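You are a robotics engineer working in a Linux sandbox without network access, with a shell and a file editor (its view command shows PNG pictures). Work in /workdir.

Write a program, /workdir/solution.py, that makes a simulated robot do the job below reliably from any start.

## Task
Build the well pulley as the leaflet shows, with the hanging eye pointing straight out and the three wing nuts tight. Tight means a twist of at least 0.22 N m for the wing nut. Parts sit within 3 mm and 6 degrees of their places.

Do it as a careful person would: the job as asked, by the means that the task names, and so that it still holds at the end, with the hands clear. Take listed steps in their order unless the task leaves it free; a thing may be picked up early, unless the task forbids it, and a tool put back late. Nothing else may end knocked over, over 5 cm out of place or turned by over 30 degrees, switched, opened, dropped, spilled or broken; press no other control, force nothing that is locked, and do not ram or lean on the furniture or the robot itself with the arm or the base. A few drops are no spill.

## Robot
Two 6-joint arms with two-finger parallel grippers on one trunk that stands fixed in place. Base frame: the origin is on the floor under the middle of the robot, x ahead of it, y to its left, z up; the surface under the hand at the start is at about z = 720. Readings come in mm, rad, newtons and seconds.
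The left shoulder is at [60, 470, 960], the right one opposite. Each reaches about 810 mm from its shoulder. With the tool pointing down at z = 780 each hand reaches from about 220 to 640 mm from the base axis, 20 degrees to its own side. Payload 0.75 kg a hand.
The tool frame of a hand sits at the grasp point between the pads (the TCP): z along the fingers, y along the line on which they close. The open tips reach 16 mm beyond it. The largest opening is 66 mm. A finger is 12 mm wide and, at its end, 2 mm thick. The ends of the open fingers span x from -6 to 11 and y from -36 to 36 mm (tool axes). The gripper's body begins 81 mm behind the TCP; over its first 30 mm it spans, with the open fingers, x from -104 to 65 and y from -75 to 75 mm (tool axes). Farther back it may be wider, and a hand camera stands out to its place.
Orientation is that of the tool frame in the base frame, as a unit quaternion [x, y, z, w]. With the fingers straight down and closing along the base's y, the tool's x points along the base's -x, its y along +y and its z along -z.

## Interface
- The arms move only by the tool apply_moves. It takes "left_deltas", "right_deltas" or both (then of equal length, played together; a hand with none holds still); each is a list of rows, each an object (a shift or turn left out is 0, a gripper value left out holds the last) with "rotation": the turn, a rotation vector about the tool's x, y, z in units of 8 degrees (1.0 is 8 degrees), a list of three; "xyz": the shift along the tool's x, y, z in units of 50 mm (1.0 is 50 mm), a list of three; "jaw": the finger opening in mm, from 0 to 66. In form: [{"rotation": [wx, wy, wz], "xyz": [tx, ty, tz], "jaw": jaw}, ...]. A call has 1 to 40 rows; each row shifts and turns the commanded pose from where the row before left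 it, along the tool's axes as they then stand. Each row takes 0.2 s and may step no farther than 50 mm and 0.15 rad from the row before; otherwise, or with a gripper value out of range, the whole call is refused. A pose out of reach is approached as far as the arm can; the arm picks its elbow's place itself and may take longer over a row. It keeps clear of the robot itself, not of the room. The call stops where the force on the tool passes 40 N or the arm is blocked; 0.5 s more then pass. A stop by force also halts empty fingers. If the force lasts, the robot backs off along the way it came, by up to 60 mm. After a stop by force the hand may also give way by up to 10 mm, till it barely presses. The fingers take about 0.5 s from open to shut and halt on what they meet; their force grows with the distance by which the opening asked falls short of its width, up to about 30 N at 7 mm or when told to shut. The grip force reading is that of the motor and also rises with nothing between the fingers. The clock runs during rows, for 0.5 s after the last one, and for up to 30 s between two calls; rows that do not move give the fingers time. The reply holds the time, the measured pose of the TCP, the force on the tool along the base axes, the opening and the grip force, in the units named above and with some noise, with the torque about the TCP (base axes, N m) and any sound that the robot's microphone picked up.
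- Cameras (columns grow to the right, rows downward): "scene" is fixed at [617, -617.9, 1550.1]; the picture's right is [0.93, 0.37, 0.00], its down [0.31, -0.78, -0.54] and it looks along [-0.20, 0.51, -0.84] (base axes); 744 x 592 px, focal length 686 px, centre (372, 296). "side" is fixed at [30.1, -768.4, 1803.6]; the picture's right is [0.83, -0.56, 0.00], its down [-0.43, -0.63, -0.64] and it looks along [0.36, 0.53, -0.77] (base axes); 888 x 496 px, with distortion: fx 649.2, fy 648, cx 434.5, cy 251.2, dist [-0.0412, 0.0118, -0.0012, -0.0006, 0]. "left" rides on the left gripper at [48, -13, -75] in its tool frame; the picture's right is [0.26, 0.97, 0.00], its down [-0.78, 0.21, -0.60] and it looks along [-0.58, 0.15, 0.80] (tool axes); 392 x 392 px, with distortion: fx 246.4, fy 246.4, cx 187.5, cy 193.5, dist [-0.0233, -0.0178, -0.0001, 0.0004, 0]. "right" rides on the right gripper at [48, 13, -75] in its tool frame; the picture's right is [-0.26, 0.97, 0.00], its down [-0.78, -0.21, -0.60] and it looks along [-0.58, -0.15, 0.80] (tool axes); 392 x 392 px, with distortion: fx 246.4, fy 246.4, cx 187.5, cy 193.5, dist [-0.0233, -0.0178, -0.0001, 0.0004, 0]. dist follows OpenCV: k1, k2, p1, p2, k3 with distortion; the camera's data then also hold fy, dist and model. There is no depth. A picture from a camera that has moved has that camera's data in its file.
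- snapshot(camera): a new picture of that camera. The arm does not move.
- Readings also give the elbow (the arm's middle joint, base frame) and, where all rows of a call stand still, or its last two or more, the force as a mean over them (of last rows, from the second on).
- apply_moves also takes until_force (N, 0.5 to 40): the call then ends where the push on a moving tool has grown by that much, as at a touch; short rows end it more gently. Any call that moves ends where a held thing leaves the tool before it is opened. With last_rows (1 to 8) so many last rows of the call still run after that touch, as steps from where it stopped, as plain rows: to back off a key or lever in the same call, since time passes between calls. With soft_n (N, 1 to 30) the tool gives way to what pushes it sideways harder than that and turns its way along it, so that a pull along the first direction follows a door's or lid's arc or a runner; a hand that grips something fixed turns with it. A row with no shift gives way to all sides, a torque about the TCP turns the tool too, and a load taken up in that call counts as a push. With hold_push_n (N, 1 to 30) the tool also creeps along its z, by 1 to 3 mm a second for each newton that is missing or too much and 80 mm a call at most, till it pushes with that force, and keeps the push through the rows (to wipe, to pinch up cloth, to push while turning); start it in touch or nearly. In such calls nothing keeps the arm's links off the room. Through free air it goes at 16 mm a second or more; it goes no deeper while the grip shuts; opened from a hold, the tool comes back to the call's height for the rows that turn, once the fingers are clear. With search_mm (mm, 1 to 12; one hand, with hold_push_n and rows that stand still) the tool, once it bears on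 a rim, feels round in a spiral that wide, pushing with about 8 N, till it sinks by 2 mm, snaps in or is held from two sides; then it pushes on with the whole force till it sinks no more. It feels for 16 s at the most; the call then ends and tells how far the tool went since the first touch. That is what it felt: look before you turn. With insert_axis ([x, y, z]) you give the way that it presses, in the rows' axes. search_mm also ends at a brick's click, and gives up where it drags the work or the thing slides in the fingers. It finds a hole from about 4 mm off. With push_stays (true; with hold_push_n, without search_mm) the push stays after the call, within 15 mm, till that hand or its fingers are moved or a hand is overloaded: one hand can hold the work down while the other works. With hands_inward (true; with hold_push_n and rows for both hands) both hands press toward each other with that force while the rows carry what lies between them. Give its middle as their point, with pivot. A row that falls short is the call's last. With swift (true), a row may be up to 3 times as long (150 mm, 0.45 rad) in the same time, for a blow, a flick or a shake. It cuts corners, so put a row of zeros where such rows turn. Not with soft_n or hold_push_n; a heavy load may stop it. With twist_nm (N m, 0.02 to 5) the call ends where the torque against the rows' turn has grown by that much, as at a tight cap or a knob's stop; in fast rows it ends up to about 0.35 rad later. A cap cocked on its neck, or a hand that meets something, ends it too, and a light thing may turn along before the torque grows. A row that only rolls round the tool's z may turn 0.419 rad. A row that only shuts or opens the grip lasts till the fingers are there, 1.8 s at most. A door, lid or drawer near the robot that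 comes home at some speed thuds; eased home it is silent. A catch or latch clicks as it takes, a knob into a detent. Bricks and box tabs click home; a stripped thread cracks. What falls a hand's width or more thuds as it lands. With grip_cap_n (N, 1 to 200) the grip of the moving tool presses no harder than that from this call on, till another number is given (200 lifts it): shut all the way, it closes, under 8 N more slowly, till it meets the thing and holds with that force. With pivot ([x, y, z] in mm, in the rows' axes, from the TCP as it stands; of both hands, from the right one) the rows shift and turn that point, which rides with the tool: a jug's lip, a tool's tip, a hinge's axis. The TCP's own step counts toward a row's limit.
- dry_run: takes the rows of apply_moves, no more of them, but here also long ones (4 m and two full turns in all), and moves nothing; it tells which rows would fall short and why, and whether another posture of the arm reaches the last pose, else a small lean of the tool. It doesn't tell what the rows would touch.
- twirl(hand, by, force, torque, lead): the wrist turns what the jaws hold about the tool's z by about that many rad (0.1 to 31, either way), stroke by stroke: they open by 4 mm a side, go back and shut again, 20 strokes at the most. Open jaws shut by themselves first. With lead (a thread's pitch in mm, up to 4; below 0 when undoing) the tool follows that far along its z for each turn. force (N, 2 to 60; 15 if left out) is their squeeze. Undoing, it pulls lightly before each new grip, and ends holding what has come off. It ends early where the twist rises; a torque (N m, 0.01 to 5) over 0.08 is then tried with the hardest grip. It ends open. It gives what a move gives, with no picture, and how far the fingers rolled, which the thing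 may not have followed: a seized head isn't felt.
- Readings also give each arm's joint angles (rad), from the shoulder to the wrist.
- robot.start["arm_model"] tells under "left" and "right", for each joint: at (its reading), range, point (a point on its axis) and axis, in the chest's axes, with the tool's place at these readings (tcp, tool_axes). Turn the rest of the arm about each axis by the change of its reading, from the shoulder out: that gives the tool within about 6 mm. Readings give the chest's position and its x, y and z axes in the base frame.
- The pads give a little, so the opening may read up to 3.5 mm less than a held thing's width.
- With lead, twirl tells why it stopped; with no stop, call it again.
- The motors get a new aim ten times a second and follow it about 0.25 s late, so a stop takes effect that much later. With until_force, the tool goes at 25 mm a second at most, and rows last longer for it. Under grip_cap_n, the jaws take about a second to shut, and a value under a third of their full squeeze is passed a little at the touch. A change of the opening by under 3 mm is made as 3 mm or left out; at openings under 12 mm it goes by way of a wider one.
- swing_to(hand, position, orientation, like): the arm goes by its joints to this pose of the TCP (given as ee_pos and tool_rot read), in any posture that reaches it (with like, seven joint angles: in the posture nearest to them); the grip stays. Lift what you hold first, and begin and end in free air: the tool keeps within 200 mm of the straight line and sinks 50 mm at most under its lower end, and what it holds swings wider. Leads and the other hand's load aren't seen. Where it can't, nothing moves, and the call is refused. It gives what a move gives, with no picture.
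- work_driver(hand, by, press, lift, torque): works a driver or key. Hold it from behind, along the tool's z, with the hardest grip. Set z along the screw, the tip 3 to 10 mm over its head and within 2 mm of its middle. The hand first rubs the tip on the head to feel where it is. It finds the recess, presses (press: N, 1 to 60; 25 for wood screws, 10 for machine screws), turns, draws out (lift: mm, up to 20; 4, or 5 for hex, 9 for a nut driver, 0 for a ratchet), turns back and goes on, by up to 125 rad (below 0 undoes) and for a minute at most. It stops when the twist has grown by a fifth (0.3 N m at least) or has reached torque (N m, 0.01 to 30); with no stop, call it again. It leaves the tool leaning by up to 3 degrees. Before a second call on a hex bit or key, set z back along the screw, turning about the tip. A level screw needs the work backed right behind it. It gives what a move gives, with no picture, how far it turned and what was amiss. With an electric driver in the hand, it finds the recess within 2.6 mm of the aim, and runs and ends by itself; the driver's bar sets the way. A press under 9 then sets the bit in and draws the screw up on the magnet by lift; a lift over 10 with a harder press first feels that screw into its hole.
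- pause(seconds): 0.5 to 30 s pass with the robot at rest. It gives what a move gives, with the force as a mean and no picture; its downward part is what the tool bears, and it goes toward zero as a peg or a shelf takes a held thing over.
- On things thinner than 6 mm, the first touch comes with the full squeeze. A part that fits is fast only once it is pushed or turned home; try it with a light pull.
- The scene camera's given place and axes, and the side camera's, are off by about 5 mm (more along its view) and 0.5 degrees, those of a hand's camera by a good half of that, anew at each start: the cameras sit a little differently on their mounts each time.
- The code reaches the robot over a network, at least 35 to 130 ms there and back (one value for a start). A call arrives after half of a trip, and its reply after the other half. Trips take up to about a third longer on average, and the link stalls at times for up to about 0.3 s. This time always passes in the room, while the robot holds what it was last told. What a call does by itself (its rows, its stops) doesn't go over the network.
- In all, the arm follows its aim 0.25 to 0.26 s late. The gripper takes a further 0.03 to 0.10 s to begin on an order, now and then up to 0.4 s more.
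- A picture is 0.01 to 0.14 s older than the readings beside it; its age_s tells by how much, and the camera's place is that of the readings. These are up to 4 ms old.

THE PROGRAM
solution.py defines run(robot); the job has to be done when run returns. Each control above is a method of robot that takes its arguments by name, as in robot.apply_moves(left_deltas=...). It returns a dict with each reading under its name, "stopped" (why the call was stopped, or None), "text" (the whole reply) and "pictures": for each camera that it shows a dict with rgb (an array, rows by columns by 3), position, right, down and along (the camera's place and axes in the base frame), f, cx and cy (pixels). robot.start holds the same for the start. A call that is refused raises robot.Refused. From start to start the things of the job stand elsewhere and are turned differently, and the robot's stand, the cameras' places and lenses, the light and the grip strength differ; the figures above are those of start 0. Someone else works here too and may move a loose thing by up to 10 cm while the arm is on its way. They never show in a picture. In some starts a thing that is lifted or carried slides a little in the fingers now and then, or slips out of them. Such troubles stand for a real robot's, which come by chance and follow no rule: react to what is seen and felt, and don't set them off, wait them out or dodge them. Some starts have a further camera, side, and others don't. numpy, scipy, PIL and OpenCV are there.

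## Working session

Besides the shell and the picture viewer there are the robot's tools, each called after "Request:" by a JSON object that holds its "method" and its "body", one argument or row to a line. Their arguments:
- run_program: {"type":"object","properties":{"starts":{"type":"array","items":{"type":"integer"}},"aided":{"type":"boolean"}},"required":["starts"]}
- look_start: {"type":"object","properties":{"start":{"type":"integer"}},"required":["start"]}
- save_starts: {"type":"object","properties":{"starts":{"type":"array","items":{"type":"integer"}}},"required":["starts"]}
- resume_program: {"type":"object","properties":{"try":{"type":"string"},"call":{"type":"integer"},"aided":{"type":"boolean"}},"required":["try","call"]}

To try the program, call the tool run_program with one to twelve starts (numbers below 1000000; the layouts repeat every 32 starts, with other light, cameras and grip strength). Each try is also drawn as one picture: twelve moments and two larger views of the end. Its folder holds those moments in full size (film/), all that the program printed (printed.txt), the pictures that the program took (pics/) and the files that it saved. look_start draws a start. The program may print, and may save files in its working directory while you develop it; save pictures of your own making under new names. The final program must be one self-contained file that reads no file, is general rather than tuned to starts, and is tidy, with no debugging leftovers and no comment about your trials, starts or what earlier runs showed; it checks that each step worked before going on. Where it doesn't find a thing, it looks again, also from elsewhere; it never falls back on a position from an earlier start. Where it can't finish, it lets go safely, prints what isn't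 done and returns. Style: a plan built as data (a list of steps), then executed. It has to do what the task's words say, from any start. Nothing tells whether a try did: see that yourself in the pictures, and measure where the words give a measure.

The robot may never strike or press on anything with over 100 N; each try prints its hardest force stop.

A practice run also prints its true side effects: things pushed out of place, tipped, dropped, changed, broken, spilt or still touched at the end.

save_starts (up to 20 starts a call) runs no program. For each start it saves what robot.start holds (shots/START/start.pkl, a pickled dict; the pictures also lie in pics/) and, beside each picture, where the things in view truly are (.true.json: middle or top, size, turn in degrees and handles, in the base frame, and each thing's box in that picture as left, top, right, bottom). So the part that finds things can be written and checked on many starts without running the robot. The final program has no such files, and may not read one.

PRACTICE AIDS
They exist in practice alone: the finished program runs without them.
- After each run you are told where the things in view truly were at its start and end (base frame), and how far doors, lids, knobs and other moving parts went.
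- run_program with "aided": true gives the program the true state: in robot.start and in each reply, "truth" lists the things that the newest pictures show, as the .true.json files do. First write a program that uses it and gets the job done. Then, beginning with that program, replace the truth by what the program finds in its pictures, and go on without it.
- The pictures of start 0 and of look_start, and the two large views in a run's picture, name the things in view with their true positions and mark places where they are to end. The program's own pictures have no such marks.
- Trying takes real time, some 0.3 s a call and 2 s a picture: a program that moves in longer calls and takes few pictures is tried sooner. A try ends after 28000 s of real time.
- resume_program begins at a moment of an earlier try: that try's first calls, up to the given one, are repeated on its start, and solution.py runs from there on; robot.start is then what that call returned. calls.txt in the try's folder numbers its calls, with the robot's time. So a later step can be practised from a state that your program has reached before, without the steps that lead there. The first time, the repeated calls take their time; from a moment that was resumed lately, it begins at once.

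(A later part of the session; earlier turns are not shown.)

```bash
cd /workdir; wc -l src/*; cat src/p1_geometry* src/p2_arm*
```

```text
   302 src/p1_geometry.py
   126 src/p2_arm.py
   411 src/p3_vision.py
   203 src/p4_motion.py
   319 src/p5_planning.py
   263 src/p6_finding.py
   252 src/p7_scout.py
   190 src/p8_handling.py
   296 src/p9a_building.py
   108 src/p9b_screwing.py
    63 src/p9c_plan.py
  2533 total
"""Builds the well pulley with two arms.

The hand cameras fit the outlines of known shapes. One Kalman filter holds the places of all things and the
errors of both arms, so that every picture also calibrates the arm that took it. Lengths are in mm, angles in rad.
"""
import os

os.environ.setdefault("OPENBLAS_NUM_THREADS", "1")

from contextlib import suppress
from dataclasses import dataclass
from functools import cached_property

import cv2
import numpy as np
from scipy.spatial import ConvexHull, cKDTree

cv2.setNumThreads(1)

# ---------------------------------------------------------------------------------------------------- geometry

DEG = np.pi / 180
X, Y, Z = np.eye(3)
TABLE = 720.0
norm = np.linalg.norm


def vec(*values):
    return np.array(values, float)


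def unit(v):
    return v / np.maximum(norm(v, axis=-1, keepdims=True), 1e-12)


def cross(a, b):
    return a[..., [1, 2, 0]] * b[..., [2, 0, 1]] - a[..., [2, 0, 1]] * b[..., [1, 2, 0]]


def skew(v):
    return np.array([[0, -v[2], v[1]], [v[2], 0, -v[0]], [-v[1], v[0], 0]])


def rot(v):
    """The rotation matrix of a rotation vector."""
    return cv2.Rodrigues(np.array(v, float))[0]


def rotvec(R):
    """The rotation vector of a rotation matrix."""
    w = vec(R[2, 1] - R[1, 2], R[0, 2] - R[2, 0], R[1, 0] - R[0, 1]) / 2
    sine, cosine = norm(w), (np.trace(R) - 1) / 2
    if sine < 1e-4:
        return w if cosine > 0 else cv2.Rodrigues(R)[0].ravel()
    return w * np.arctan2(sine, cosine) / sine


def wrap(angle, period=2 * np.pi):
    return (angle + period / 2) % period - period / 2


def heading(v):
    return np.arctan2(v[1], v[0])


def level(angle):
    return vec(np.cos(angle), np.sin(angle), 0)


def between(a, b):
    return np.arctan2(norm(cross(a, b)), a @ b)


def swing(a, b):
    """The shortest rotation that takes direction a to direction b."""
    axis = cross(a, b)
    if norm(axis) < 1e-9:
        axis = cross(a, X if abs(a[0]) < 0.9 else Y)
    return rot(unit(axis) * between(a, b))


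def quaternion_matrix(quat):
    x, y, z, w = unit(vec(*quat))
    return np.eye(3) + 2 * w * skew((x, y, z)) + 2 * skew((x, y, z)) @ skew((x, y, z))


@dataclass(frozen=True)
class Pose:
    """A frame, or a stack of frames."""
    p: np.ndarray
    R: np.ndarray

    def __matmul__(self, other):
        return Pose(self.p + (self.R @ other.p[..., None])[..., 0], self.R @ other.R)

    def __getitem__(self, index):
        return Pose(self.p[index], self.R[index])

    def inv(self):
        return Pose(-self.R.T @ self.p, self.R.T)

    def out(self, points):
        """Points of this frame in the outer frame."""
        return points @ self.R.T + self.p

    def into(self, points):
        return (points - self.p) @ self.R

    def shifted(self, by):
        return Pose(self.p + by, self.R)

    def turned(self, R, about=None):
        about = self.p if about is None else about
        return Pose(about + R @ (self.p - about), R @ self.R)

    def nudged(self, twist):
        return Pose(self.p + twist[:3], rot(twist[3:]) @ self.R)

    def toward(self, other, share):
        return Pose(self.p + (other.p - self.p) * share, rot(rotvec(other.R @ self.R.T) * share) @ self.R)

    @property
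    def axis(self):
        return self.R[..., 2]

    @property
    def yaw(self):
        return heading(self.R[:, 0])

    @property
    def tilt(self):
        return between(self.axis, Z)


def flat(p, yaw=0.0):
    return Pose(vec(*p), rot(Z * yaw))


def stack(poses):
    return Pose(np.array([pose.p for pose in poses]), np.array([pose.R for pose in poses]))


def box(size, centre):
    return vec(*centre) + np.array([(i, j, k) for i in (-1, 1) for j in (-1, 1) for k in (-1, 1)]) * vec(*size) / 2


def lathe(profile, at=(0, 0), sides=24):
    """The corners of a solid of revolution with this (radius, height) profile."""
    a = np.arange(sides) * 2 * np.pi / sides
    grow = 2 / (1 + np.cos(np.pi / sides))
    return np.vstack([np.c_[at[0] + grow * r * np.cos(a), at[1] + grow * r * np.sin(a), np.full(sides, z)]
                      for r, z in profile])


def rod(a, b, radius, sides=8):
    a, b = vec(*a), vec(*b)
    return Pose(a, swing(Z, unit(b - a))).out(lathe([(radius, 0), (radius, norm(b - a))], sides=sides))


def circle(centre, radius, step=1.5):
    """Points and tangents along a level circle."""
    a = np.linspace(0, 2 * np.pi, max(14, int(2 * np.pi * radius / step)), endpoint=False)
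    return (vec(*centre) + radius * np.c_[np.cos(a), np.sin(a), 0 * a], np.c_[-np.sin(a), np.cos(a), 0 * a])


def line(a, b, step=1.5):
    a, b = vec(*a), vec(*b)
    n = max(1, int(norm(b - a) / step))
    return a + np.outer((np.arange(n) + 0.5) / n, b - a), np.tile(unit(b - a), (n, 1))


class Shape:
    """A rigid shape: convex solids, round holes (centre, radius, facing) and round wires (curve, radius).

    `fillers` are further solids that hide and collide but have no outline of their own; `hollows` are solids
    that have an outline but hide nothing.
    """

    def __init__(self, solids, holes=(), wires=(), fillers=(), hollows=(), step=1.5):
        self.corners = np.vstack([*solids, *fillers, *hollows])
        self.centre = (self.corners.max(0) + self.corners.min(0)) / 2
        self.radius = norm(self.corners - self.centre, axis=1).max()
        self.solids = [*solids, *fillers]
        planes = [np.unique(ConvexHull(solid).equations.round(4), axis=0) for solid in self.solids]
        self.planes, self.planes_by_solid = np.vstack(planes), planes
        self.first_plane = np.cumsum([0] + [len(p) for p in planes[:-1]])
        rows = [row for solid in (*solids, *hollows) for row in self._edges(solid, step)]
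        for centre, radius, facing in holes:
            points, tangents = circle(centre, radius, min(step, 1.5))
            rows += [(p, t, Z * facing, Z * 0, 2 * np.pi * radius / len(points)) for p, t in zip(points, tangents)]
        self.points, self.tangents, self.face_a, self.face_b, self.lengths = map(np.array, zip(*rows))
        self.rim = ~self.face_b.any(1)
        self.crease = (self.face_a * self.face_b).sum(1) < 0.6
        self.wires = wires
        cloud = np.vstack([self.corners, *([row[0] for row in self._edges(solid, 2 * step)] for solid in self.solids)])
        self.cloud = cloud[np.unique(np.rint(cloud / min(2 * step, 5)), axis=0, return_index=True)[1]]

    @staticmethod
    def _edges(solid, step):
        hull = ConvexHull(solid)
        for i, triangle in enumerate(hull.simplices):
            for k, j in enumerate(hull.neighbors[i]):
                a, b = hull.equations[i, :3], hull.equations[j, :3]
                if j > i and a @ b < 0.99999:
                    ends = solid[np.delete(triangle, k)]
                    points, tangents = line(*ends, step)
                    yield from ((p, t, a, b, norm(ends[1] - ends[0]) / len(points)) for p, t in zip(points, tangents))

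    def distance(self, points):
        """About how far points lie outside the shape; below zero inside."""
        heights = points @ self.planes[:, :3].T + self.planes[:, 3]
        return np.maximum.reduceat(heights, self.first_plane, axis=1).min(1)

    def hides(self, points, eye, grow=-0.15):
        """Which points the shape hides from an eye."""
        hidden = np.zeros(len(points), bool)
        way = eye - points
        along = np.clip(((self.centre - points) * way).sum(1) / (way * way).sum(1), 0, 1)
        near = norm(points + way * along[:, None] - self.centre, axis=1) < self.radius + max(grow, 0)
        if near.any():
            heights = points[near] @ self.planes[:, :3].T + self.planes[:, 3] - grow
            slopes = way[near] @ self.planes[:, :3].T
            meets = -heights / np.where(slopes == 0, 1e-9, slopes)
            enters = np.maximum.reduceat(np.where(slopes < 0, meets, 0), self.first_plane, axis=1)
            leaves = np.minimum.reduceat(np.where(slopes >= 0, meets, 1), self.first_plane, axis=1)
            hidden[near] = (np.maximum(enters, 0) < np.minimum(leaves, 1)).any(1)
        return hidden

    def outline(self, eye):
        """The edges that an eye sees: points, tangents, outward directions (zero on creases) and lengths."""
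        sight = eye - self.points
        a, b = (sight * self.face_a).sum(1) > 0, (sight * self.face_b).sum(1) > 0
        i = np.flatnonzero(np.where(self.rim, a, (a != b) | (a & self.crease)))
        outward = (self.face_a[i] + self.face_b[i]) * ((a != b) & ~self.rim)[i, None]
        parts = [(self.points[i], self.tangents[i], outward, self.lengths[i])]
        for (points, tangents), radius in self.wires:
            side = unit(cross(tangents, eye - points))
            lengths = np.full(len(points), norm(points[1] - points[0]))
            parts += [(points + s * radius * side, tangents, s * side, lengths) for s in (-1, 1)]
        parts = [np.concatenate(column) for column in zip(*parts)]
        seen = ~self.hides(parts[0], eye, -0.4 if self.wires else -0.15)
        return [column[seen] for column in parts]


# ------------------------------------------------------------------------------------------------------- the kit

PITCH = 75.0          # from stud to stud
STUD_TOP = 55.0       # heights over the foot of the studded strap
PLATE = 4.0
EYE_REACH = 43.3      # from the axis of the eye's tube to the middle of its ring
WING = [(6.0, 2.0), (11.0, 2.0), (19.7, 10.9), (19.9, 17.2), (17.5, 19.9), (12.3, 19.9), (6.3, 9.0)]


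def tube(radius, length, bore):
    return Shape([lathe([(radius, 0), (radius, length)])], [((0, 0, length), bore, 1), ((0, 0, 0), bore, -1)])


def ring_of_rods(centre, radius, thickness, count):
    corners = [vec(*centre) + radius * level(a) for a in np.linspace(0, 2 * np.pi, count + 1)]
    return [rod(a, b, thickness, 6) for a, b in zip(corners, corners[1:])]


def wheel_shape():
    ends = np.linspace(0, 2 * np.pi, 17)
    rim = [np.array([r * level(a) + Z * z for r in (45.9, 56) for a in pair for z in (4, 22)])
           for pair in zip(ends, ends[1:])]
    spokes = [(level(a) * 16 + Z * 13, level(a) * 44 + Z * 13) for a in (np.arange(4) + 0.5) * np.pi / 2]
    holes = [((0, 0, 13 + facing * half), r, facing) for facing in (1, -1) for r, half in ((8.2, 13), (45, 9.1))]
    return Shape([lathe([(15, 0), (15, 26)])], holes, [(line(a, b, 3), 3.3) for a, b in spokes],
                 rim + [rod(a, b, 3.1, 6) for a, b in spokes], [lathe([(56, 4), (56, 22.2)], sides=48)], step=3)


def peg(x, y, radius, top):
    return lathe([(radius, 9), (radius, top)], (x, y), 10)


SHAPES = {
    "mat": Shape([box((270, 160, 5), (0, 0, 2.5))], step=6),
    "parts board": Shape([box((180, 210, 9), (0, 0, 4.5))], step=5, fillers=[
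        *(peg(x, -72, 3, 15) for x in (-58, 0, 58)), peg(-58, -5, 3.2, 25), peg(-58, 65, 3.2, 25), peg(0, 65, 3.2, 25),
        *(solid for x in (0, 58) for solid in (box((9, 36, 8), (x, -5, 13)), peg(x, -5, 3.2, 20.5)))]),
    "wheel board": Shape([box((220, 210, 9), (0, 0, 4.5))], step=5, fillers=[
        peg(45, 0, 5, 19), *(box((56, 8, 8), (-70, y, 13)) for y in (-50, 50))]),
    "leaflet": Shape([np.array([(x, y, z) for x in (-211, 211) for y, z in ((0, 0), (155, 268), (197, 0))])], step=8),
    "stand": Shape([box((200, 1300, 120), (95, 0, 60))], step=10),
    "clutter": Shape([np.array([(x, y, z) for x in (-300, 300) for y, z in ((0, 0), (60, 150), (300, 150), (300, 0))])],
                     step=10),
    "studded strap": Shape([box((180, 44, PLATE), (0, 0, PLATE / 2))] + [
        lathe([(4, PLATE), (4, STUD_TOP - 1.3), (3.1, STUD_TOP)], (x, 0), 16) for x in (-PITCH, 0, PITCH)], step=2),
    "drilled strap": Shape([box((180, 44, PLATE), (0, 0, PLATE / 2))], [
        ((x, 0, z), 5, facing) for x in (-PITCH, 0, PITCH) for z, facing in ((PLATE, 1), (0, -1))], step=2),
    "washer": tube(14, 4, 4.6),
    "bush": tube(7.9, 27, 4.6),
    "sleeve": tube(8, 35, 4.8),
    "wheel": wheel_shape(),
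    "eye": Shape([lathe([(10.4, 0), (10.4, 35)])], [((0, 0, 35), 4.8, 1), ((0, 0, 0), 4.8, -1)],
                 [(circle((EYE_REACH, 0, 17.5), 18, 2.5), 3.8), (line((11, 0, 17.5), (21, 0, 17.5), 2), 4.8)],
                 ring_of_rods((EYE_REACH, 0, 17.5), 18, 3.3, 12) + [rod((9, 0, 17.5), (24, 0, 17.5), 4.5)]),
    "nut": Shape([lathe([(8, 0), (7, 9)])] + [
        np.array([(s * x, y, z) for x, z in WING for y in (-1.6, 1.6)]) for s in (-1, 1)],
        [((0, 0, 9), 4.1, 1), ((0, 0, 0), 4.1, -1)]),
}


# ------------------------------------------------------------------------------------------------------ the arms

DOWN = np.diag([-1.0, 1.0, -1.0])


def hand_axes(yaw, tilt=0.0, lean=0.0):
    """Fingers down with the camera looking along yaw; tilt lifts the tips that way, lean lifts them to the left."""
    return rot(Z * yaw) @ rot(-Y * tilt) @ rot(X * lean) @ DOWN


def finger_solids(side):
    """One finger of the shut gripper in tool axes."""
    blade = [(-1.5, 0, 16), (8, 0, 16), (-1.5, 2, 16), (8, 2, 16), (-17, 0, -52), (22, 0, -52),
             (-17, 22, -52), (22, 22, -52)]
    root = box((42, 34, 38), (3, 17, -62))
    return [np.array(blade, float) * (1, side, 1), root * (1, side, 1)]


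FINGERS = {side: Shape(finger_solids(side)) for side in (-1, 1)}
BODY = Shape([box((56, 150, 32), (0, 0, -96)), box((50, 70, 45), (40, 0, -103)), box((90, 56, 55), (-60, 0, -122)),
              rod((0, 0, -110), (0, 0, -235), 42)], step=8)


class Arm:
    """The geometry of one arm. Joints: waist, shoulder, elbow, forearm roll, wrist pitch, wrist roll."""

    LOW = vec(-2.6, -0.9, 0.26, -2.9, 0.25, -2.98)
    HIGH = vec(2.6, 1.39, 2.7, 2.9, 2.12, 2.98)
    # How far each error of the arm is expected to lie from zero.
    SPREAD = np.r_[vec(0.8, 0.5, 0.6, 2.2, 1.5, 3.0) * DEG,      # joint offsets
                   vec(0.3, 0.3, 0.3) * DEG,                      # sag of shoulder, elbow and wrist
                   1.5, 1.5, 1.0, vec(0.15, 0.15) * DEG,          # place and lean of the base
                   1.0, 1.0,                                      # lengths of the links
                   vec(0.4, 0.4, 0.4), vec(0.1, 0.1, 0.1) * DEG,  # what is left, which changes as the arm moves
                   vec(2, 2, 2), vec(0.3, 0.3, 0.3) * DEG]        # the camera on its mount
    REST, MOUNT = slice(16, 22), slice(22, 28)

    def __init__(self, start, name):
        model = start["arm_model"][name]
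        points = np.array(model["point"])
        self.name = name
        self.shoulder = vec(*start["chest position"]) + points[1] @ np.array(start["chest axes"])
        self.upper, self.fore = norm(points[3] - points[1]), norm(points[5] - points[3])
        self.palm = norm(model["tcp"] - points[5])
        self.mount = self.read(start).inv() @ camera_pose(start["pictures"][name])
        self.errors = np.zeros(len(self.SPREAD))

    def read(self, reply):
        return Pose(vec(*reply[f"{self.name}_ee_pos"]), quaternion_matrix(reply[f"{self.name}_tool_rot"]))

    def chain(self, q):
        """The tool's pose, and a point on and the direction of each joint's axis."""
        waist = rot(Z * q[0])
        upper, fore = waist @ rot(Y * q[1]), waist @ rot(Y * (q[1] + q[2]))
        pitched = fore @ rot(Z * q[3]) @ rot(Y * q[4])
        elbow = self.shoulder + self.upper * upper[:, 2]
        wrist = elbow + self.fore * fore[:, 2]
        tool = Pose(wrist + self.palm * pitched[:, 2], pitched @ rot(Z * q[5]))
        return (tool, np.array([self.shoulder, self.shoulder, elbow, wrist, wrist, wrist]),
                np.array([Z, waist[:, 1], waist[:, 1], fore[:, 2], pitched[:, 1], pitched[:, 2]]))

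    def forward(self, q):
        return self.chain(q)[0]

    def inverse(self, tool):
        """The joints that the readings would show at this pose; out of reach, the elbow comes out straight."""
        x, y, z = np.moveaxis(tool.p - self.palm * tool.axis - self.shoulder, -1, 0)
        cosine = (x * x + y * y + z * z - self.upper ** 2 - self.fore ** 2) / (2 * self.upper * self.fore)
        waist, elbow = np.arctan2(y, x), np.arccos(np.clip(cosine, -1, 1))
        shoulder = (np.arctan2(np.hypot(x, y), z)
                    - np.arctan2(self.fore * np.sin(elbow), self.upper + self.fore * np.cos(elbow)))
        side = np.stack([-np.sin(waist), np.cos(waist), 0 * x], -1)
        fore = np.sin(shoulder + elbow)[..., None] * cross(side, Z) + np.cos(shoulder + elbow)[..., None] * Z
        W = np.stack([cross(side, fore), side, fore], -2) @ tool.R
        return np.stack([waist, shoulder, elbow, np.arctan2(W[..., 1, 2], W[..., 0, 2]),
                         np.arccos(np.clip(W[..., 2, 2], -1, 1)), np.arctan2(W[..., 2, 1], -W[..., 2, 0])], -1)

    @staticmethod
    def load(q):
        """Gravity's torque on shoulder, elbow and wrist, as shares of the greatest."""
        wrist = np.sin(q[1] + q[2]) * np.cos(q[4]) + np.cos(q[1] + q[2]) * np.sin(q[4]) * np.cos(q[3])
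        elbow = 0.8 * np.sin(q[1] + q[2]) + 0.2 * wrist
        return vec(0.6 * np.sin(q[1]) + 0.4 * elbow, elbow, wrist)

    def offsets(self, q):
        offsets = self.errors[:6].copy()
        offsets[[1, 2, 4]] += self.errors[6:9] * self.load(q)
        return offsets

    def true(self, q, twists=False):
        """Where the tool truly is at these readings; with twists, also how that changes with each error."""
        tool, points, axes = self.chain(q + self.offsets(q))
        joints = np.vstack([cross(axes, tool.p - points).T, axes.T])
        small = np.zeros((6, 13))
        small[:3, :3] = np.eye(3)
        small[:, 3:5] = np.vstack([-skew(tool.p - self.shoulder), np.eye(3)])[:, :2]
        small[:3, 5], small[:3, 6] = unit(points[2] - points[1]), axes[3]
        small[:, 7:] = np.eye(6)
        tool = tool.nudged(small @ self.errors[9:22])
        return (tool, np.hstack([joints, joints[:, [1, 2, 4]] * self.load(q), small])) if twists else tool

    def true_mount(self):
        return self.mount.nudged(self.errors[self.MOUNT])

    def solve(self, tool):
        """The readings at which the tool truly has this pose."""
        aim = tool
        for _ in range(3):
            q = self.inverse(aim)
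            q = q - self.offsets(q)
            aim = tool @ self.true(q).inv() @ aim if q[2] > 0.1 else aim
        return q

    def reaches(self, q):
        return bool(np.all(q >= self.LOW) and np.all(q <= self.HIGH))

    def strain(self, tools):
        """How awkward each pose of a stack is for the arm; infinite where it has no room left to correct itself."""
        q = self.inverse(tools) - self.errors[:6]
        within = ((q > self.LOW + vec(0, 0, 0.13, 0.3, 0.07, 0.12)) & (q < self.HIGH - vec(0, 0.02, 0.1, 0.3, 0.1, 0.12)))
        over = np.maximum(0, np.stack([1.5 * (0.7 - q[..., 2]), 2.5 * (0.55 - q[..., 4]), 2 * (q[..., 4] - 1.8),
                                       0.6 * (np.abs(q[..., 3]) - 1.3), 0.3 * (np.abs(q[..., 5]) - 1.6)]))
        tilts = np.arccos(np.clip(-tools.axis[..., 2], -1, 1))
        return np.where(within.all(-1), (tilts / (45 * DEG)) ** 2 + over.sum(0), np.inf)
```

```bash
cd /workdir; cat src/p3_vision*
```

```text
# ------------------------------------------------------------------------------------------------------ pictures

BINS = 8


def ramp(value, none, full):
    return np.clip((value - none) / (full - none), 0, 1)


# How well a colour (lightness, warmth, redness) suits a material.
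TINTS = {
    "wood": lambda light, warm, red: ramp(warm, 0.35, 0.55) * ramp(2 * red - warm, 0.35, 0.1),
    "rubber": lambda light, warm, red: ramp(light, 1.42, 1.25) * ramp(warm, 0.3, 0.15),
    "red": lambda light, warm, red: ramp(2 * red - warm, 0.1, 0.35),
    "brass": lambda light, warm, red: ramp(warm, 0.8, 1.1) * ramp(warm - 2 * red, 0, 0.3),
    "black": lambda light, warm, red: ramp(light, 1.35, 1.05) * ramp(warm, 0.6, 0.4),
    "pale": lambda light, warm, red: ramp(light, 1.15, 1.4) * ramp(warm, 0.45, 0.25),
    "grey": lambda light, warm, red: ramp(light, 0.75, 0.95) * ramp(warm, 0.65, 0.4),
}


def camera_pose(picture):
    u, _, v = np.linalg.svd(np.array([picture["right"], picture["down"], picture["along"]], float).T)
    return Pose(vec(*picture["position"]), u @ v)


def sample(image, pixels, how=cv2.INTER_LINEAR):
    """The image's values at a rows x columns x 2 array of pixel positions; zero outside."""
    return cv2.remap(image, pixels.astype(np.float32), None, how)


class View:
    """A picture, with the state of the arms when it was taken."""

    def __init__(self, name, picture, joints, jaws):
        self.name, self.joints, self.jaws = name, joints, jaws
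        self.pose = camera_pose(picture)
        self.f = vec(picture["f"], picture.get("fy", picture["f"]))
        self.middle = vec(picture["cx"], picture["cy"]) - 0.5
        self.dist = vec(*picture.get("dist", np.zeros(5)))
        self.rgb = np.asarray(picture["rgb"])[..., :3]
        smooth = cv2.GaussianBlur(self.rgb.astype(np.float32), (0, 0), 0.8)
        logs = np.log(smooth + 14)
        # Lightness, warmth and redness; the last two hardly change in a shadow.
        self.colour = np.dstack([np.sqrt(smooth.mean(2) + 12) / 8, 1.2 * (logs[..., 0] - logs[..., 2]),
                                 1.2 * (logs[..., 0] - logs[..., 1])])
        self.free = np.zeros(self.rgb.shape[:2], np.uint8)
        self.free[2:-2, 2:-2] = 1
        self._ridges = None

    def pixels(self, points):
        local = self.pose.into(points)
        xy = local[..., :2] / np.maximum(local[..., 2:], 1e-2)
        r2 = np.minimum((xy * xy).sum(-1, keepdims=True), 1.6)
        k1, k2, p1, p2, k3 = self.dist
        slant = 2 * (xy @ vec(p2, p1))[..., None]
        return self.f * (xy * (1 + r2 * (k1 + r2 * (k2 + r2 * k3)) + slant) + r2 * vec(p2, p1)) + self.middle

    def gradients(self, points):
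        """How column and row change with the place of each point: n x 2 x 3."""
        local = self.pose.into(points)
        g = np.zeros((len(points), 2, 3))
        g[:, 0, 0] = g[:, 1, 1] = 1
        g[:, :, 2] = -local[:, :2] / local[:, 2:]
        return (g * self.f[:, None] / local[:, 2, None, None]) @ self.pose.R.T

    def shows(self, points):
        """Which points lie in the picture, and not behind the hand's own fingers."""
        u = np.rint(np.clip(self.pixels(points), 0, vec(*self.free.shape[::-1]) - 1)).astype(int)
        return (self.free[u[..., 1], u[..., 0]] > 0) & (self.pose.into(points)[..., 2] > 20)

    def ridges(self):
        """How strong an edge of each direction is at each pixel, from 0 to 1."""
        if self._ridges is None:
            gx, gy = (cv2.Sobel(self.colour, -1, *order, scale=1 / 8) for order in ((1, 0), (0, 1)))
            xx, xy, yy = (gx * gx).sum(2), (gx * gy).sum(2), (gy * gy).sum(2)
            total = xx + yy + 1e-9
            strength = np.clip((np.sqrt(total) - 0.012) / 0.05, 0, 1)
            self._ridges = np.array([
                strength * ((xx * c * c + 2 * xy * c * s + yy * s * s) / total) ** 3
                for c, s, _ in map(level, np.arange(BINS) * np.pi / BINS)], np.float32)
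        return self._ridges

    def edge_support(self, pixels, normals):
        """The strength of an edge with each normal at pixel positions (... x n x 2)."""
        height, width = self.free.shape
        bins = np.rint(np.arctan2(normals[:, 1], normals[:, 0]) * BINS / np.pi).astype(int) % BINS
        column = np.clip(pixels[..., 0] + 0.5, 0, width - 1).astype(int)
        row = np.clip(pixels[..., 1] + 0.5, 0, height - 1).astype(int)
        return self.ridges()[bins, row, column]

    def tint(self, material):
        return TINTS[material](*np.moveaxis(self.colour, 2, 0))

    def wood_edges(self, pixels, normals, reach):
        """How far along each outward normal the wood ends for good, and how clearly."""
        steps = np.arange(-reach - 8, reach + 8) + 0.5
        grid = pixels[:, None] + steps[:, None] * normals[:, None]
        wood, free = sample(self.tint("wood"), grid), sample(self.free, grid, 0) > 0
        means = np.lib.stride_tricks.sliding_window_view((wood - 0.5) * free, 8, 1).mean(2)
        beyond = np.cumsum((wood * free)[:, ::-1], 1)[:, ::-1]
        drops = means[:, :-8] - means[:, 8:] - 0.2 * np.c_[beyond[:, 16:], 0 * beyond[:, 0]]
        return drops.argmax(1) - reach, ramp(drops.max(1), 0.5, 0.75), np.zeros(len(pixels))

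    def nearest_edges(self, pixels, normals, reach):
        """How far along each normal the nearest clear edge lies, how clear it is, and its step in lightness."""
        steps = np.arange(-reach - 1, reach + 1.01, 0.5)
        grid = pixels[:, None] + steps[:, None] * normals[:, None]
        sideways = (normals[:, ::-1] * (-1, 1))[:, None]
        profile = sum(sample(self.colour, grid + k * sideways) for k in (-1, 0, 1)) / 3
        slopes = profile[:, 2:] - profile[:, :-2]
        size, steps = norm(slopes, axis=2), steps[1:-1]
        inner = size[:, 1:-1]
        peaks = (inner > size[:, 2:]) & (inner >= size[:, :-2]) & (sample(self.free, grid[:, 2:-2], 0) > 0)
        scores = peaks * np.sqrt(np.minimum(inner, 0.15)) * np.exp(-0.5 * (steps[1:-1] / (0.8 * reach)) ** 2)
        i, j = np.arange(len(pixels)), scores.argmax(1) + 1
        before, at, after = size[i, j - 1], size[i, j], size[i, j + 1]
        offsets = steps[j] + np.clip(0.25 * (before - after) / np.minimum(before - 2 * at + after, -1e-9), -0.5, 0.5)
        return offsets, np.clip((at - 0.015) / 0.05, 0, 1) * (scores.max(1) > 0), slopes[i, j, 0]


@dataclass
class Edges:
    """The outline of one thing in one picture."""
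    points: np.ndarray
    pixels: np.ndarray
    normals: np.ndarray
    gradients: np.ndarray
    outer: np.ndarray
    weights: np.ndarray


def edges_in(view, shape, pose, hiders=()):
    """The edges of a shape that a view should show; hiders are (shape, pose) pairs that may be in the way."""
    points, tangents, outward, lengths = shape.outline(pose.into(view.pose.p))
    points = pose.out(points)
    keep = view.shows(points)
    for other, where in hiders:
        if keep.any():
            keep[keep] = ~other.hides(where.into(points[keep]), where.into(view.pose.p), 0.6)
    points = points[keep]
    gradients = view.gradients(points)
    along = np.einsum("nij,nj->ni", gradients, tangents[keep] @ pose.R.T)
    normals = unit(along)[:, ::-1] * (-1, 1)
    side = np.einsum("ni,nij,nj->n", normals, gradients, outward[keep] @ pose.R.T)
    normals[side < 0] *= -1
    return Edges(points, view.pixels(points), normals, gradients, side != 0, norm(along, axis=1) * lengths[keep])


# --------------------------------------------------------------------------------------------------- the tracker

class Thing:
    """Something in the room. Its pose is kept in the axes of its holder: a hand, another thing or none."""

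    def __init__(self, kind, slot):
        self.kind, self.shape, self.slot = kind, SHAPES[kind], slot
        self.pose = None
        self.holder = None
        self.origin = None     # the pose from which it was last taken
        self.lost_at = None    # where it was last known to be, while it is missing
        self.tries = 0
        self.support = 0.0     # the share of its outline that the last pictures bore out
        self.shown = 0.0       # the length of that outline in pixels
        self.least_support = 0.2 if kind == "nut" else 0.3     # a bright nut has faint edges


def twist_about_origin(centre):
    """Turns a shift and a turn about a centre into the same motion about the origin."""
    return np.block([[np.eye(3), skew(centre)], [np.zeros((3, 3)), np.eye(3)]])


class Tracker:
    """An iterated Kalman filter over the errors of the arms and the poses of the things."""

    CORRELATION = 25.0     # edge pixels that count as one measurement
    EDGE_NOISE = 0.4

    def __init__(self, arms, kinds):
        self.arms = arms
        width = len(Arm.SPREAD)
        self.arm_slots = {name: slice(i * width, (i + 1) * width) for i, name in enumerate(arms)}
        # Blur makes light areas look larger, by an amount of each camera's own.
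        self.glow_slots = {name: 2 * width + i for i, name in enumerate(arms)}
        self.glow = dict.fromkeys(arms, 0.0)
        first = 2 * width + 2
        self.things = [Thing(kind, slice(first + 6 * i, first + 6 * i + 6)) for i, kind in enumerate(kinds)]
        self.cov = np.diag(np.r_[Arm.SPREAD, Arm.SPREAD, 0.4, 0.4, np.ones(6 * len(kinds))] ** 2)

    def known(self):
        return [thing for thing in self.things if thing.pose is not None and getattr(thing.holder, "pose", 0) is not None]

    def pose_of(self, thing, joints):
        holder = thing.holder
        if holder is None:
            return thing.pose
        return (holder.true(joints[holder.name]) if isinstance(holder, Arm) else self.pose_of(holder, joints)) @ thing.pose

    def put(self, thing, pose, spread, holder=None, seen_by=None):
        """Starts a thing's estimate afresh; spread holds the doubts in its three shifts and three turns.

        A loose thing also shares the errors of the view that it was seen by.
        """
        thing.pose, thing.holder = pose, holder
        shared = np.zeros((6, len(self.cov)))
        if seen_by is not None:
            shared = twist_about_origin(-pose.out(thing.shape.centre)) @ self.aim(seen_by) * (vec(*spread) > 0.002)[:, None]
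        self.cov[thing.slot, :] = shared @ self.cov
        self.cov[:, thing.slot] = self.cov[thing.slot, :].T
        self.cov[thing.slot, thing.slot] = shared @ self.cov @ shared.T + np.diag(vec(*spread) ** 2)

    def state(self):
        return ([arm.errors.copy() for arm in self.arms.values()], dict(self.glow), self.cov.copy(),
                [(thing.pose, thing.support, thing.shown) for thing in self.things])

    def restore(self, state):
        errors, glow, cov, fits = state
        self.glow, self.cov = dict(glow), cov.copy()
        for arm, saved in zip(self.arms.values(), errors):
            arm.errors = saved.copy()
        for thing, fit in zip(self.things, fits):
            thing.pose, thing.support, thing.shown = fit

    def doubt(self, thing, spread, riders=()):
        """Allows for a thing to have moved by about so much, and some others along with it."""
        moves = np.zeros((len(self.cov), 6))
        for each in (thing, *riders):
            moves[each.slot] = twist_about_origin(thing.pose.out(thing.shape.centre) - each.pose.out(each.shape.centre))
        self.cov += moves * vec(*spread) ** 2 @ moves.T

    def arm_moved(self, name, travel):
        """What was learnt about the arm's error at one place fades with the way that it has gone (mm)."""
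        keep = np.exp(-travel / 80)
        first = self.arm_slots[name].start
        rest = slice(first + Arm.REST.start, first + Arm.REST.stop)
        self.arms[name].errors[Arm.REST] *= keep
        self.cov[rest, :] *= keep
        self.cov[:, rest] *= keep
        self.cov[rest, rest] += np.diag(Arm.SPREAD[Arm.REST] ** 2) * (1 - keep * keep)

    def _tool_twists(self, name, q):
        tool, columns = self.arms[name].true(q, twists=True)
        twists = np.zeros((6, len(self.cov)))
        first = self.arm_slots[name].start
        twists[:, first:first + columns.shape[1]] = twist_about_origin(tool.p) @ columns
        return tool, twists

    def aim(self, view):
        """Puts a hand's view where its camera truly is; returns how that changes with the filter's state."""
        tool, twists = self._tool_twists(view.name, view.joints[view.name])
        view.pose = tool @ self.arms[view.name].true_mount()
        last = self.arm_slots[view.name].stop
        twists[:, last - 6:last] = twist_about_origin(view.pose.p) @ np.kron(np.eye(2), tool.R)
        return twists

    def _thing_twists(self, thing, joints):
        holder = thing.holder
        if holder is None:
            frame, twists = flat(Z * 0), np.zeros((6, len(self.cov)))
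        elif isinstance(holder, Arm):
            frame, twists = self._tool_twists(holder.name, joints[holder.name])
        else:
            frame, twists = self._thing_twists(holder, joints)
        pose = frame @ thing.pose
        twists[:, thing.slot] = twist_about_origin(pose.out(thing.shape.centre)) @ np.kron(np.eye(2), frame.R)
        return pose, twists

    def _apply(self, change):
        for name, arm in self.arms.items():
            arm.errors += change[self.arm_slots[name]]
            self.glow[name] += change[self.glow_slots[name]]
        for thing in self.known():
            twist = change[thing.slot]
            thing.pose = thing.pose.turned(rot(twist[3:]), thing.pose.out(thing.shape.centre)).shifted(twist[:3])

    def fingers(self, name, view):
        tool = self.arms[name].true(view.joints[name])
        return [(shape, tool.shifted(tool.R[:, 1] * side * view.jaws[name] / 2)) for side, shape in FINGERS.items()]

    def mask_fingers(self, view):
        self.aim(view)
        covered = np.zeros_like(view.free)
        for shape, pose in self.fingers(view.name, view):
            for solid in shape.solids:
                points = np.linspace(solid[:, None], solid[None], 9).reshape(-1, 3)
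                points = pose.out(points)
                points = points[view.pose.into(points)[:, 2] > 4]
                if len(points):
                    outline = cv2.convexHull(np.clip(view.pixels(points), -3000, 3000).astype(np.int32))
                    cv2.fillConvexPoly(covered, outline, 1)
        dark = cv2.morphologyEx((view.colour[..., 0] < 1.05).astype(np.uint8), cv2.MORPH_OPEN, np.ones((3, 3)))
        covered |= cv2.dilate(covered, np.ones((11, 11))) & dark
        view.free &= 1 - cv2.dilate(covered, np.ones((5, 5)))

    def hiders(self, view, but=None):
        pairs = [(thing.shape, self.pose_of(thing, view.joints)) for thing in self.known() if thing is not but]
        return pairs + [pair for name in self.arms if name != view.name for pair in self.fingers(name, view)]

    def _outlines(self, views, things):
        """For each view and thing: the edges, and how they move with the filter's state."""
        found = []
        for view in views:
            camera = self.aim(view)
            hiders = self.hiders(view)
            own = {id(thing): i for i, thing in enumerate(self.known())}
            for thing in things:
                pose, twists = self._thing_twists(thing, view.joints)
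                centre = view.pose.into(pose.out(thing.shape.centre))
                if norm(centre) - thing.shape.radius > 380 or centre[2] + thing.shape.radius < 0.6 * norm(centre):
                    continue
                others = [pair for i, pair in enumerate(hiders) if i != own[id(thing)]]
                edges = edges_in(view, thing.shape, pose, others)
                if edges.weights.sum() > 25:
                    found.append((view, thing, edges, twists - camera))
        return found

    @staticmethod
    def _pixel_twists(edges):
        """How each edge point moves in the picture with a motion about the origin: n x 2 x 6."""
        return np.concatenate([edges.gradients, cross(edges.points[:, None], edges.gradients)], axis=2)

    def _search(self, outlines):
        """The change of state that lays the outlines best on edges, along the three most doubtful directions."""
        values, vectors = np.linalg.eigh(self.cov)
        root = vectors * np.sqrt(np.maximum(values, 0))
        picked = [np.arange(len(edges.points))[::1 + len(edges.points) // 90] for _, _, edges, _ in outlines]
        moves = [self._pixel_twists(edges)[i] @ (twists @ root) for (_, _, edges, twists), i in zip(outlines, picked)]
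        across = np.vstack([np.einsum("ni,nik->nk", edges.normals[i], move)
                            for (_, _, edges, _), i, move in zip(outlines, picked, moves)])
        squares, directions = np.linalg.eigh(across.T @ across / len(across))
        sizes, directions = np.sqrt(np.abs(squares[::-1])), directions.T[::-1]
        if sizes[0] < 0.9:
            return np.zeros(len(root)), sizes[0]
        counts = np.clip(np.ceil(sizes[:3] * 2.8 / 1.2), 0, (16, 14, 6)).astype(int)
        grid = np.stack(np.meshgrid(*[np.linspace(-2.8, 2.8, 2 * n + 1) * (n > 0) for n in counts]), -1).reshape(-1, 3)
        grid = grid[norm(grid, axis=1) < 3.3]
        scores = np.zeros(len(grid))
        for (view, _, edges, _), i, move in zip(outlines, picked, moves):
            pixels = edges.pixels[i] + np.einsum("nik,gk->gni", move @ directions[:3].T, grid)
            scores += view.edge_support(pixels, edges.normals[i]).mean(1) * np.sqrt(edges.weights.sum())
        best = grid[np.argmax(scores * np.exp(-0.01 * (grid ** 2).sum(1)))]
        return root @ (best @ directions[:3]), sizes[0]

    def _measure(self, outlines, reach):
        """The measured offsets of the outlines' points, with their weights and how they depend on the state."""
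        rows = []
        for view, thing, edges, twists in outlines:
            if reach > 8:
                offsets, clarity, lighter = view.wood_edges(edges.pixels, edges.normals, reach)
                clarity *= edges.outer
            else:
                offsets, clarity, lighter = view.nearest_edges(edges.pixels, edges.normals, reach)
            weights = edges.weights / self.CORRELATION / self.EDGE_NOISE ** 2
            pairs = cKDTree(edges.pixels).query_pairs(3.5, output_type="ndarray")
            apart = np.abs(((edges.pixels[pairs[:, 0]] - edges.pixels[pairs[:, 1]]) * edges.normals[pairs[:, 0]]).sum(1))
            weights[np.unique(pairs[apart > 1.2])] *= 0.25
            glow = -np.clip(lighter / 0.12, -1, 1)
            columns = np.c_[np.einsum("ni,nik->nk", edges.normals, self._pixel_twists(edges)), glow]
            states = np.vstack([twists, np.eye(1, len(self.cov), self.glow_slots[view.name])])
            rows.append((thing, offsets - glow * self.glow[view.name], clarity, weights, columns, states, edges))
        return rows

    def update(self, views, things=None, rough=False):
        """Fits things (all known ones, unless named) to pictures. One that the pictures don't bear out is left.

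        A rough fit, of the boards alone, may begin far off and goes by their colour at first.
        """
        things = [thing for thing in (self.known() if things is None else things) if thing.kind != "leaflet"]
        for thing in things:
            thing.support = thing.shown = 0.0
        while things:
            saved = self.state()
            self.cov = self._fit(views, things, rough)
            doubted = [thing for thing in things if thing.shown > 0 and thing.support < thing.least_support]
            if not doubted:
                break
            verdicts = [(thing.support, thing.shown) for thing in doubted]
            self.restore(saved)
            for thing, verdict in zip(doubted, verdicts):
                thing.support, thing.shown = verdict
            things = [thing for thing in things if thing not in doubted]
        for view in views:
            self.aim(view)

    def _fit(self, views, things, rough):
        outlines = self._outlines(views, things)
        if not outlines:
            return self.cov
        total, doubt = (np.zeros(len(self.cov)), 5) if rough else self._search(outlines)
        self._apply(total)
        for reach in [45, 30, 20, 12] * rough + [8, 6] * bool(doubt > 6) + [5, 4] * bool(doubt > 2) + [3, 2, 2]:
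            rows = self._measure(self._outlines(views, things), reach)
            change = np.zeros(len(total))
            for _ in range(4):
                information, pull = np.zeros_like(self.cov), np.zeros(len(total))
                for _, offsets, clarity, weights, columns, states, _ in rows:
                    misfit = (offsets - columns @ (states @ change)) / (0.4 * reach)
                    weighted = columns.T * (weights * clarity / (1 + misfit ** 2) ** 2 * (2 / reach) ** 2)
                    information += states.T @ (weighted @ columns) @ states
                    pull += states.T @ (weighted @ offsets)
                cov = np.linalg.solve(np.eye(len(total)) + self.cov @ information, self.cov)
                change = cov @ (pull + information @ total) - total
            self._apply(change)
            total = total + change
        for thing in things:
            fits = [(edges.weights, clarity * (np.abs(offsets - columns @ (states @ change)) < 1.2))
                    for owner, offsets, clarity, _, columns, states, edges in rows if owner is thing]
            thing.shown = sum(lengths.sum() for lengths, _ in fits)
            thing.support = sum(lengths @ good for lengths, good in fits) / max(thing.shown, 1)
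        return (cov + cov.T) / 2
```

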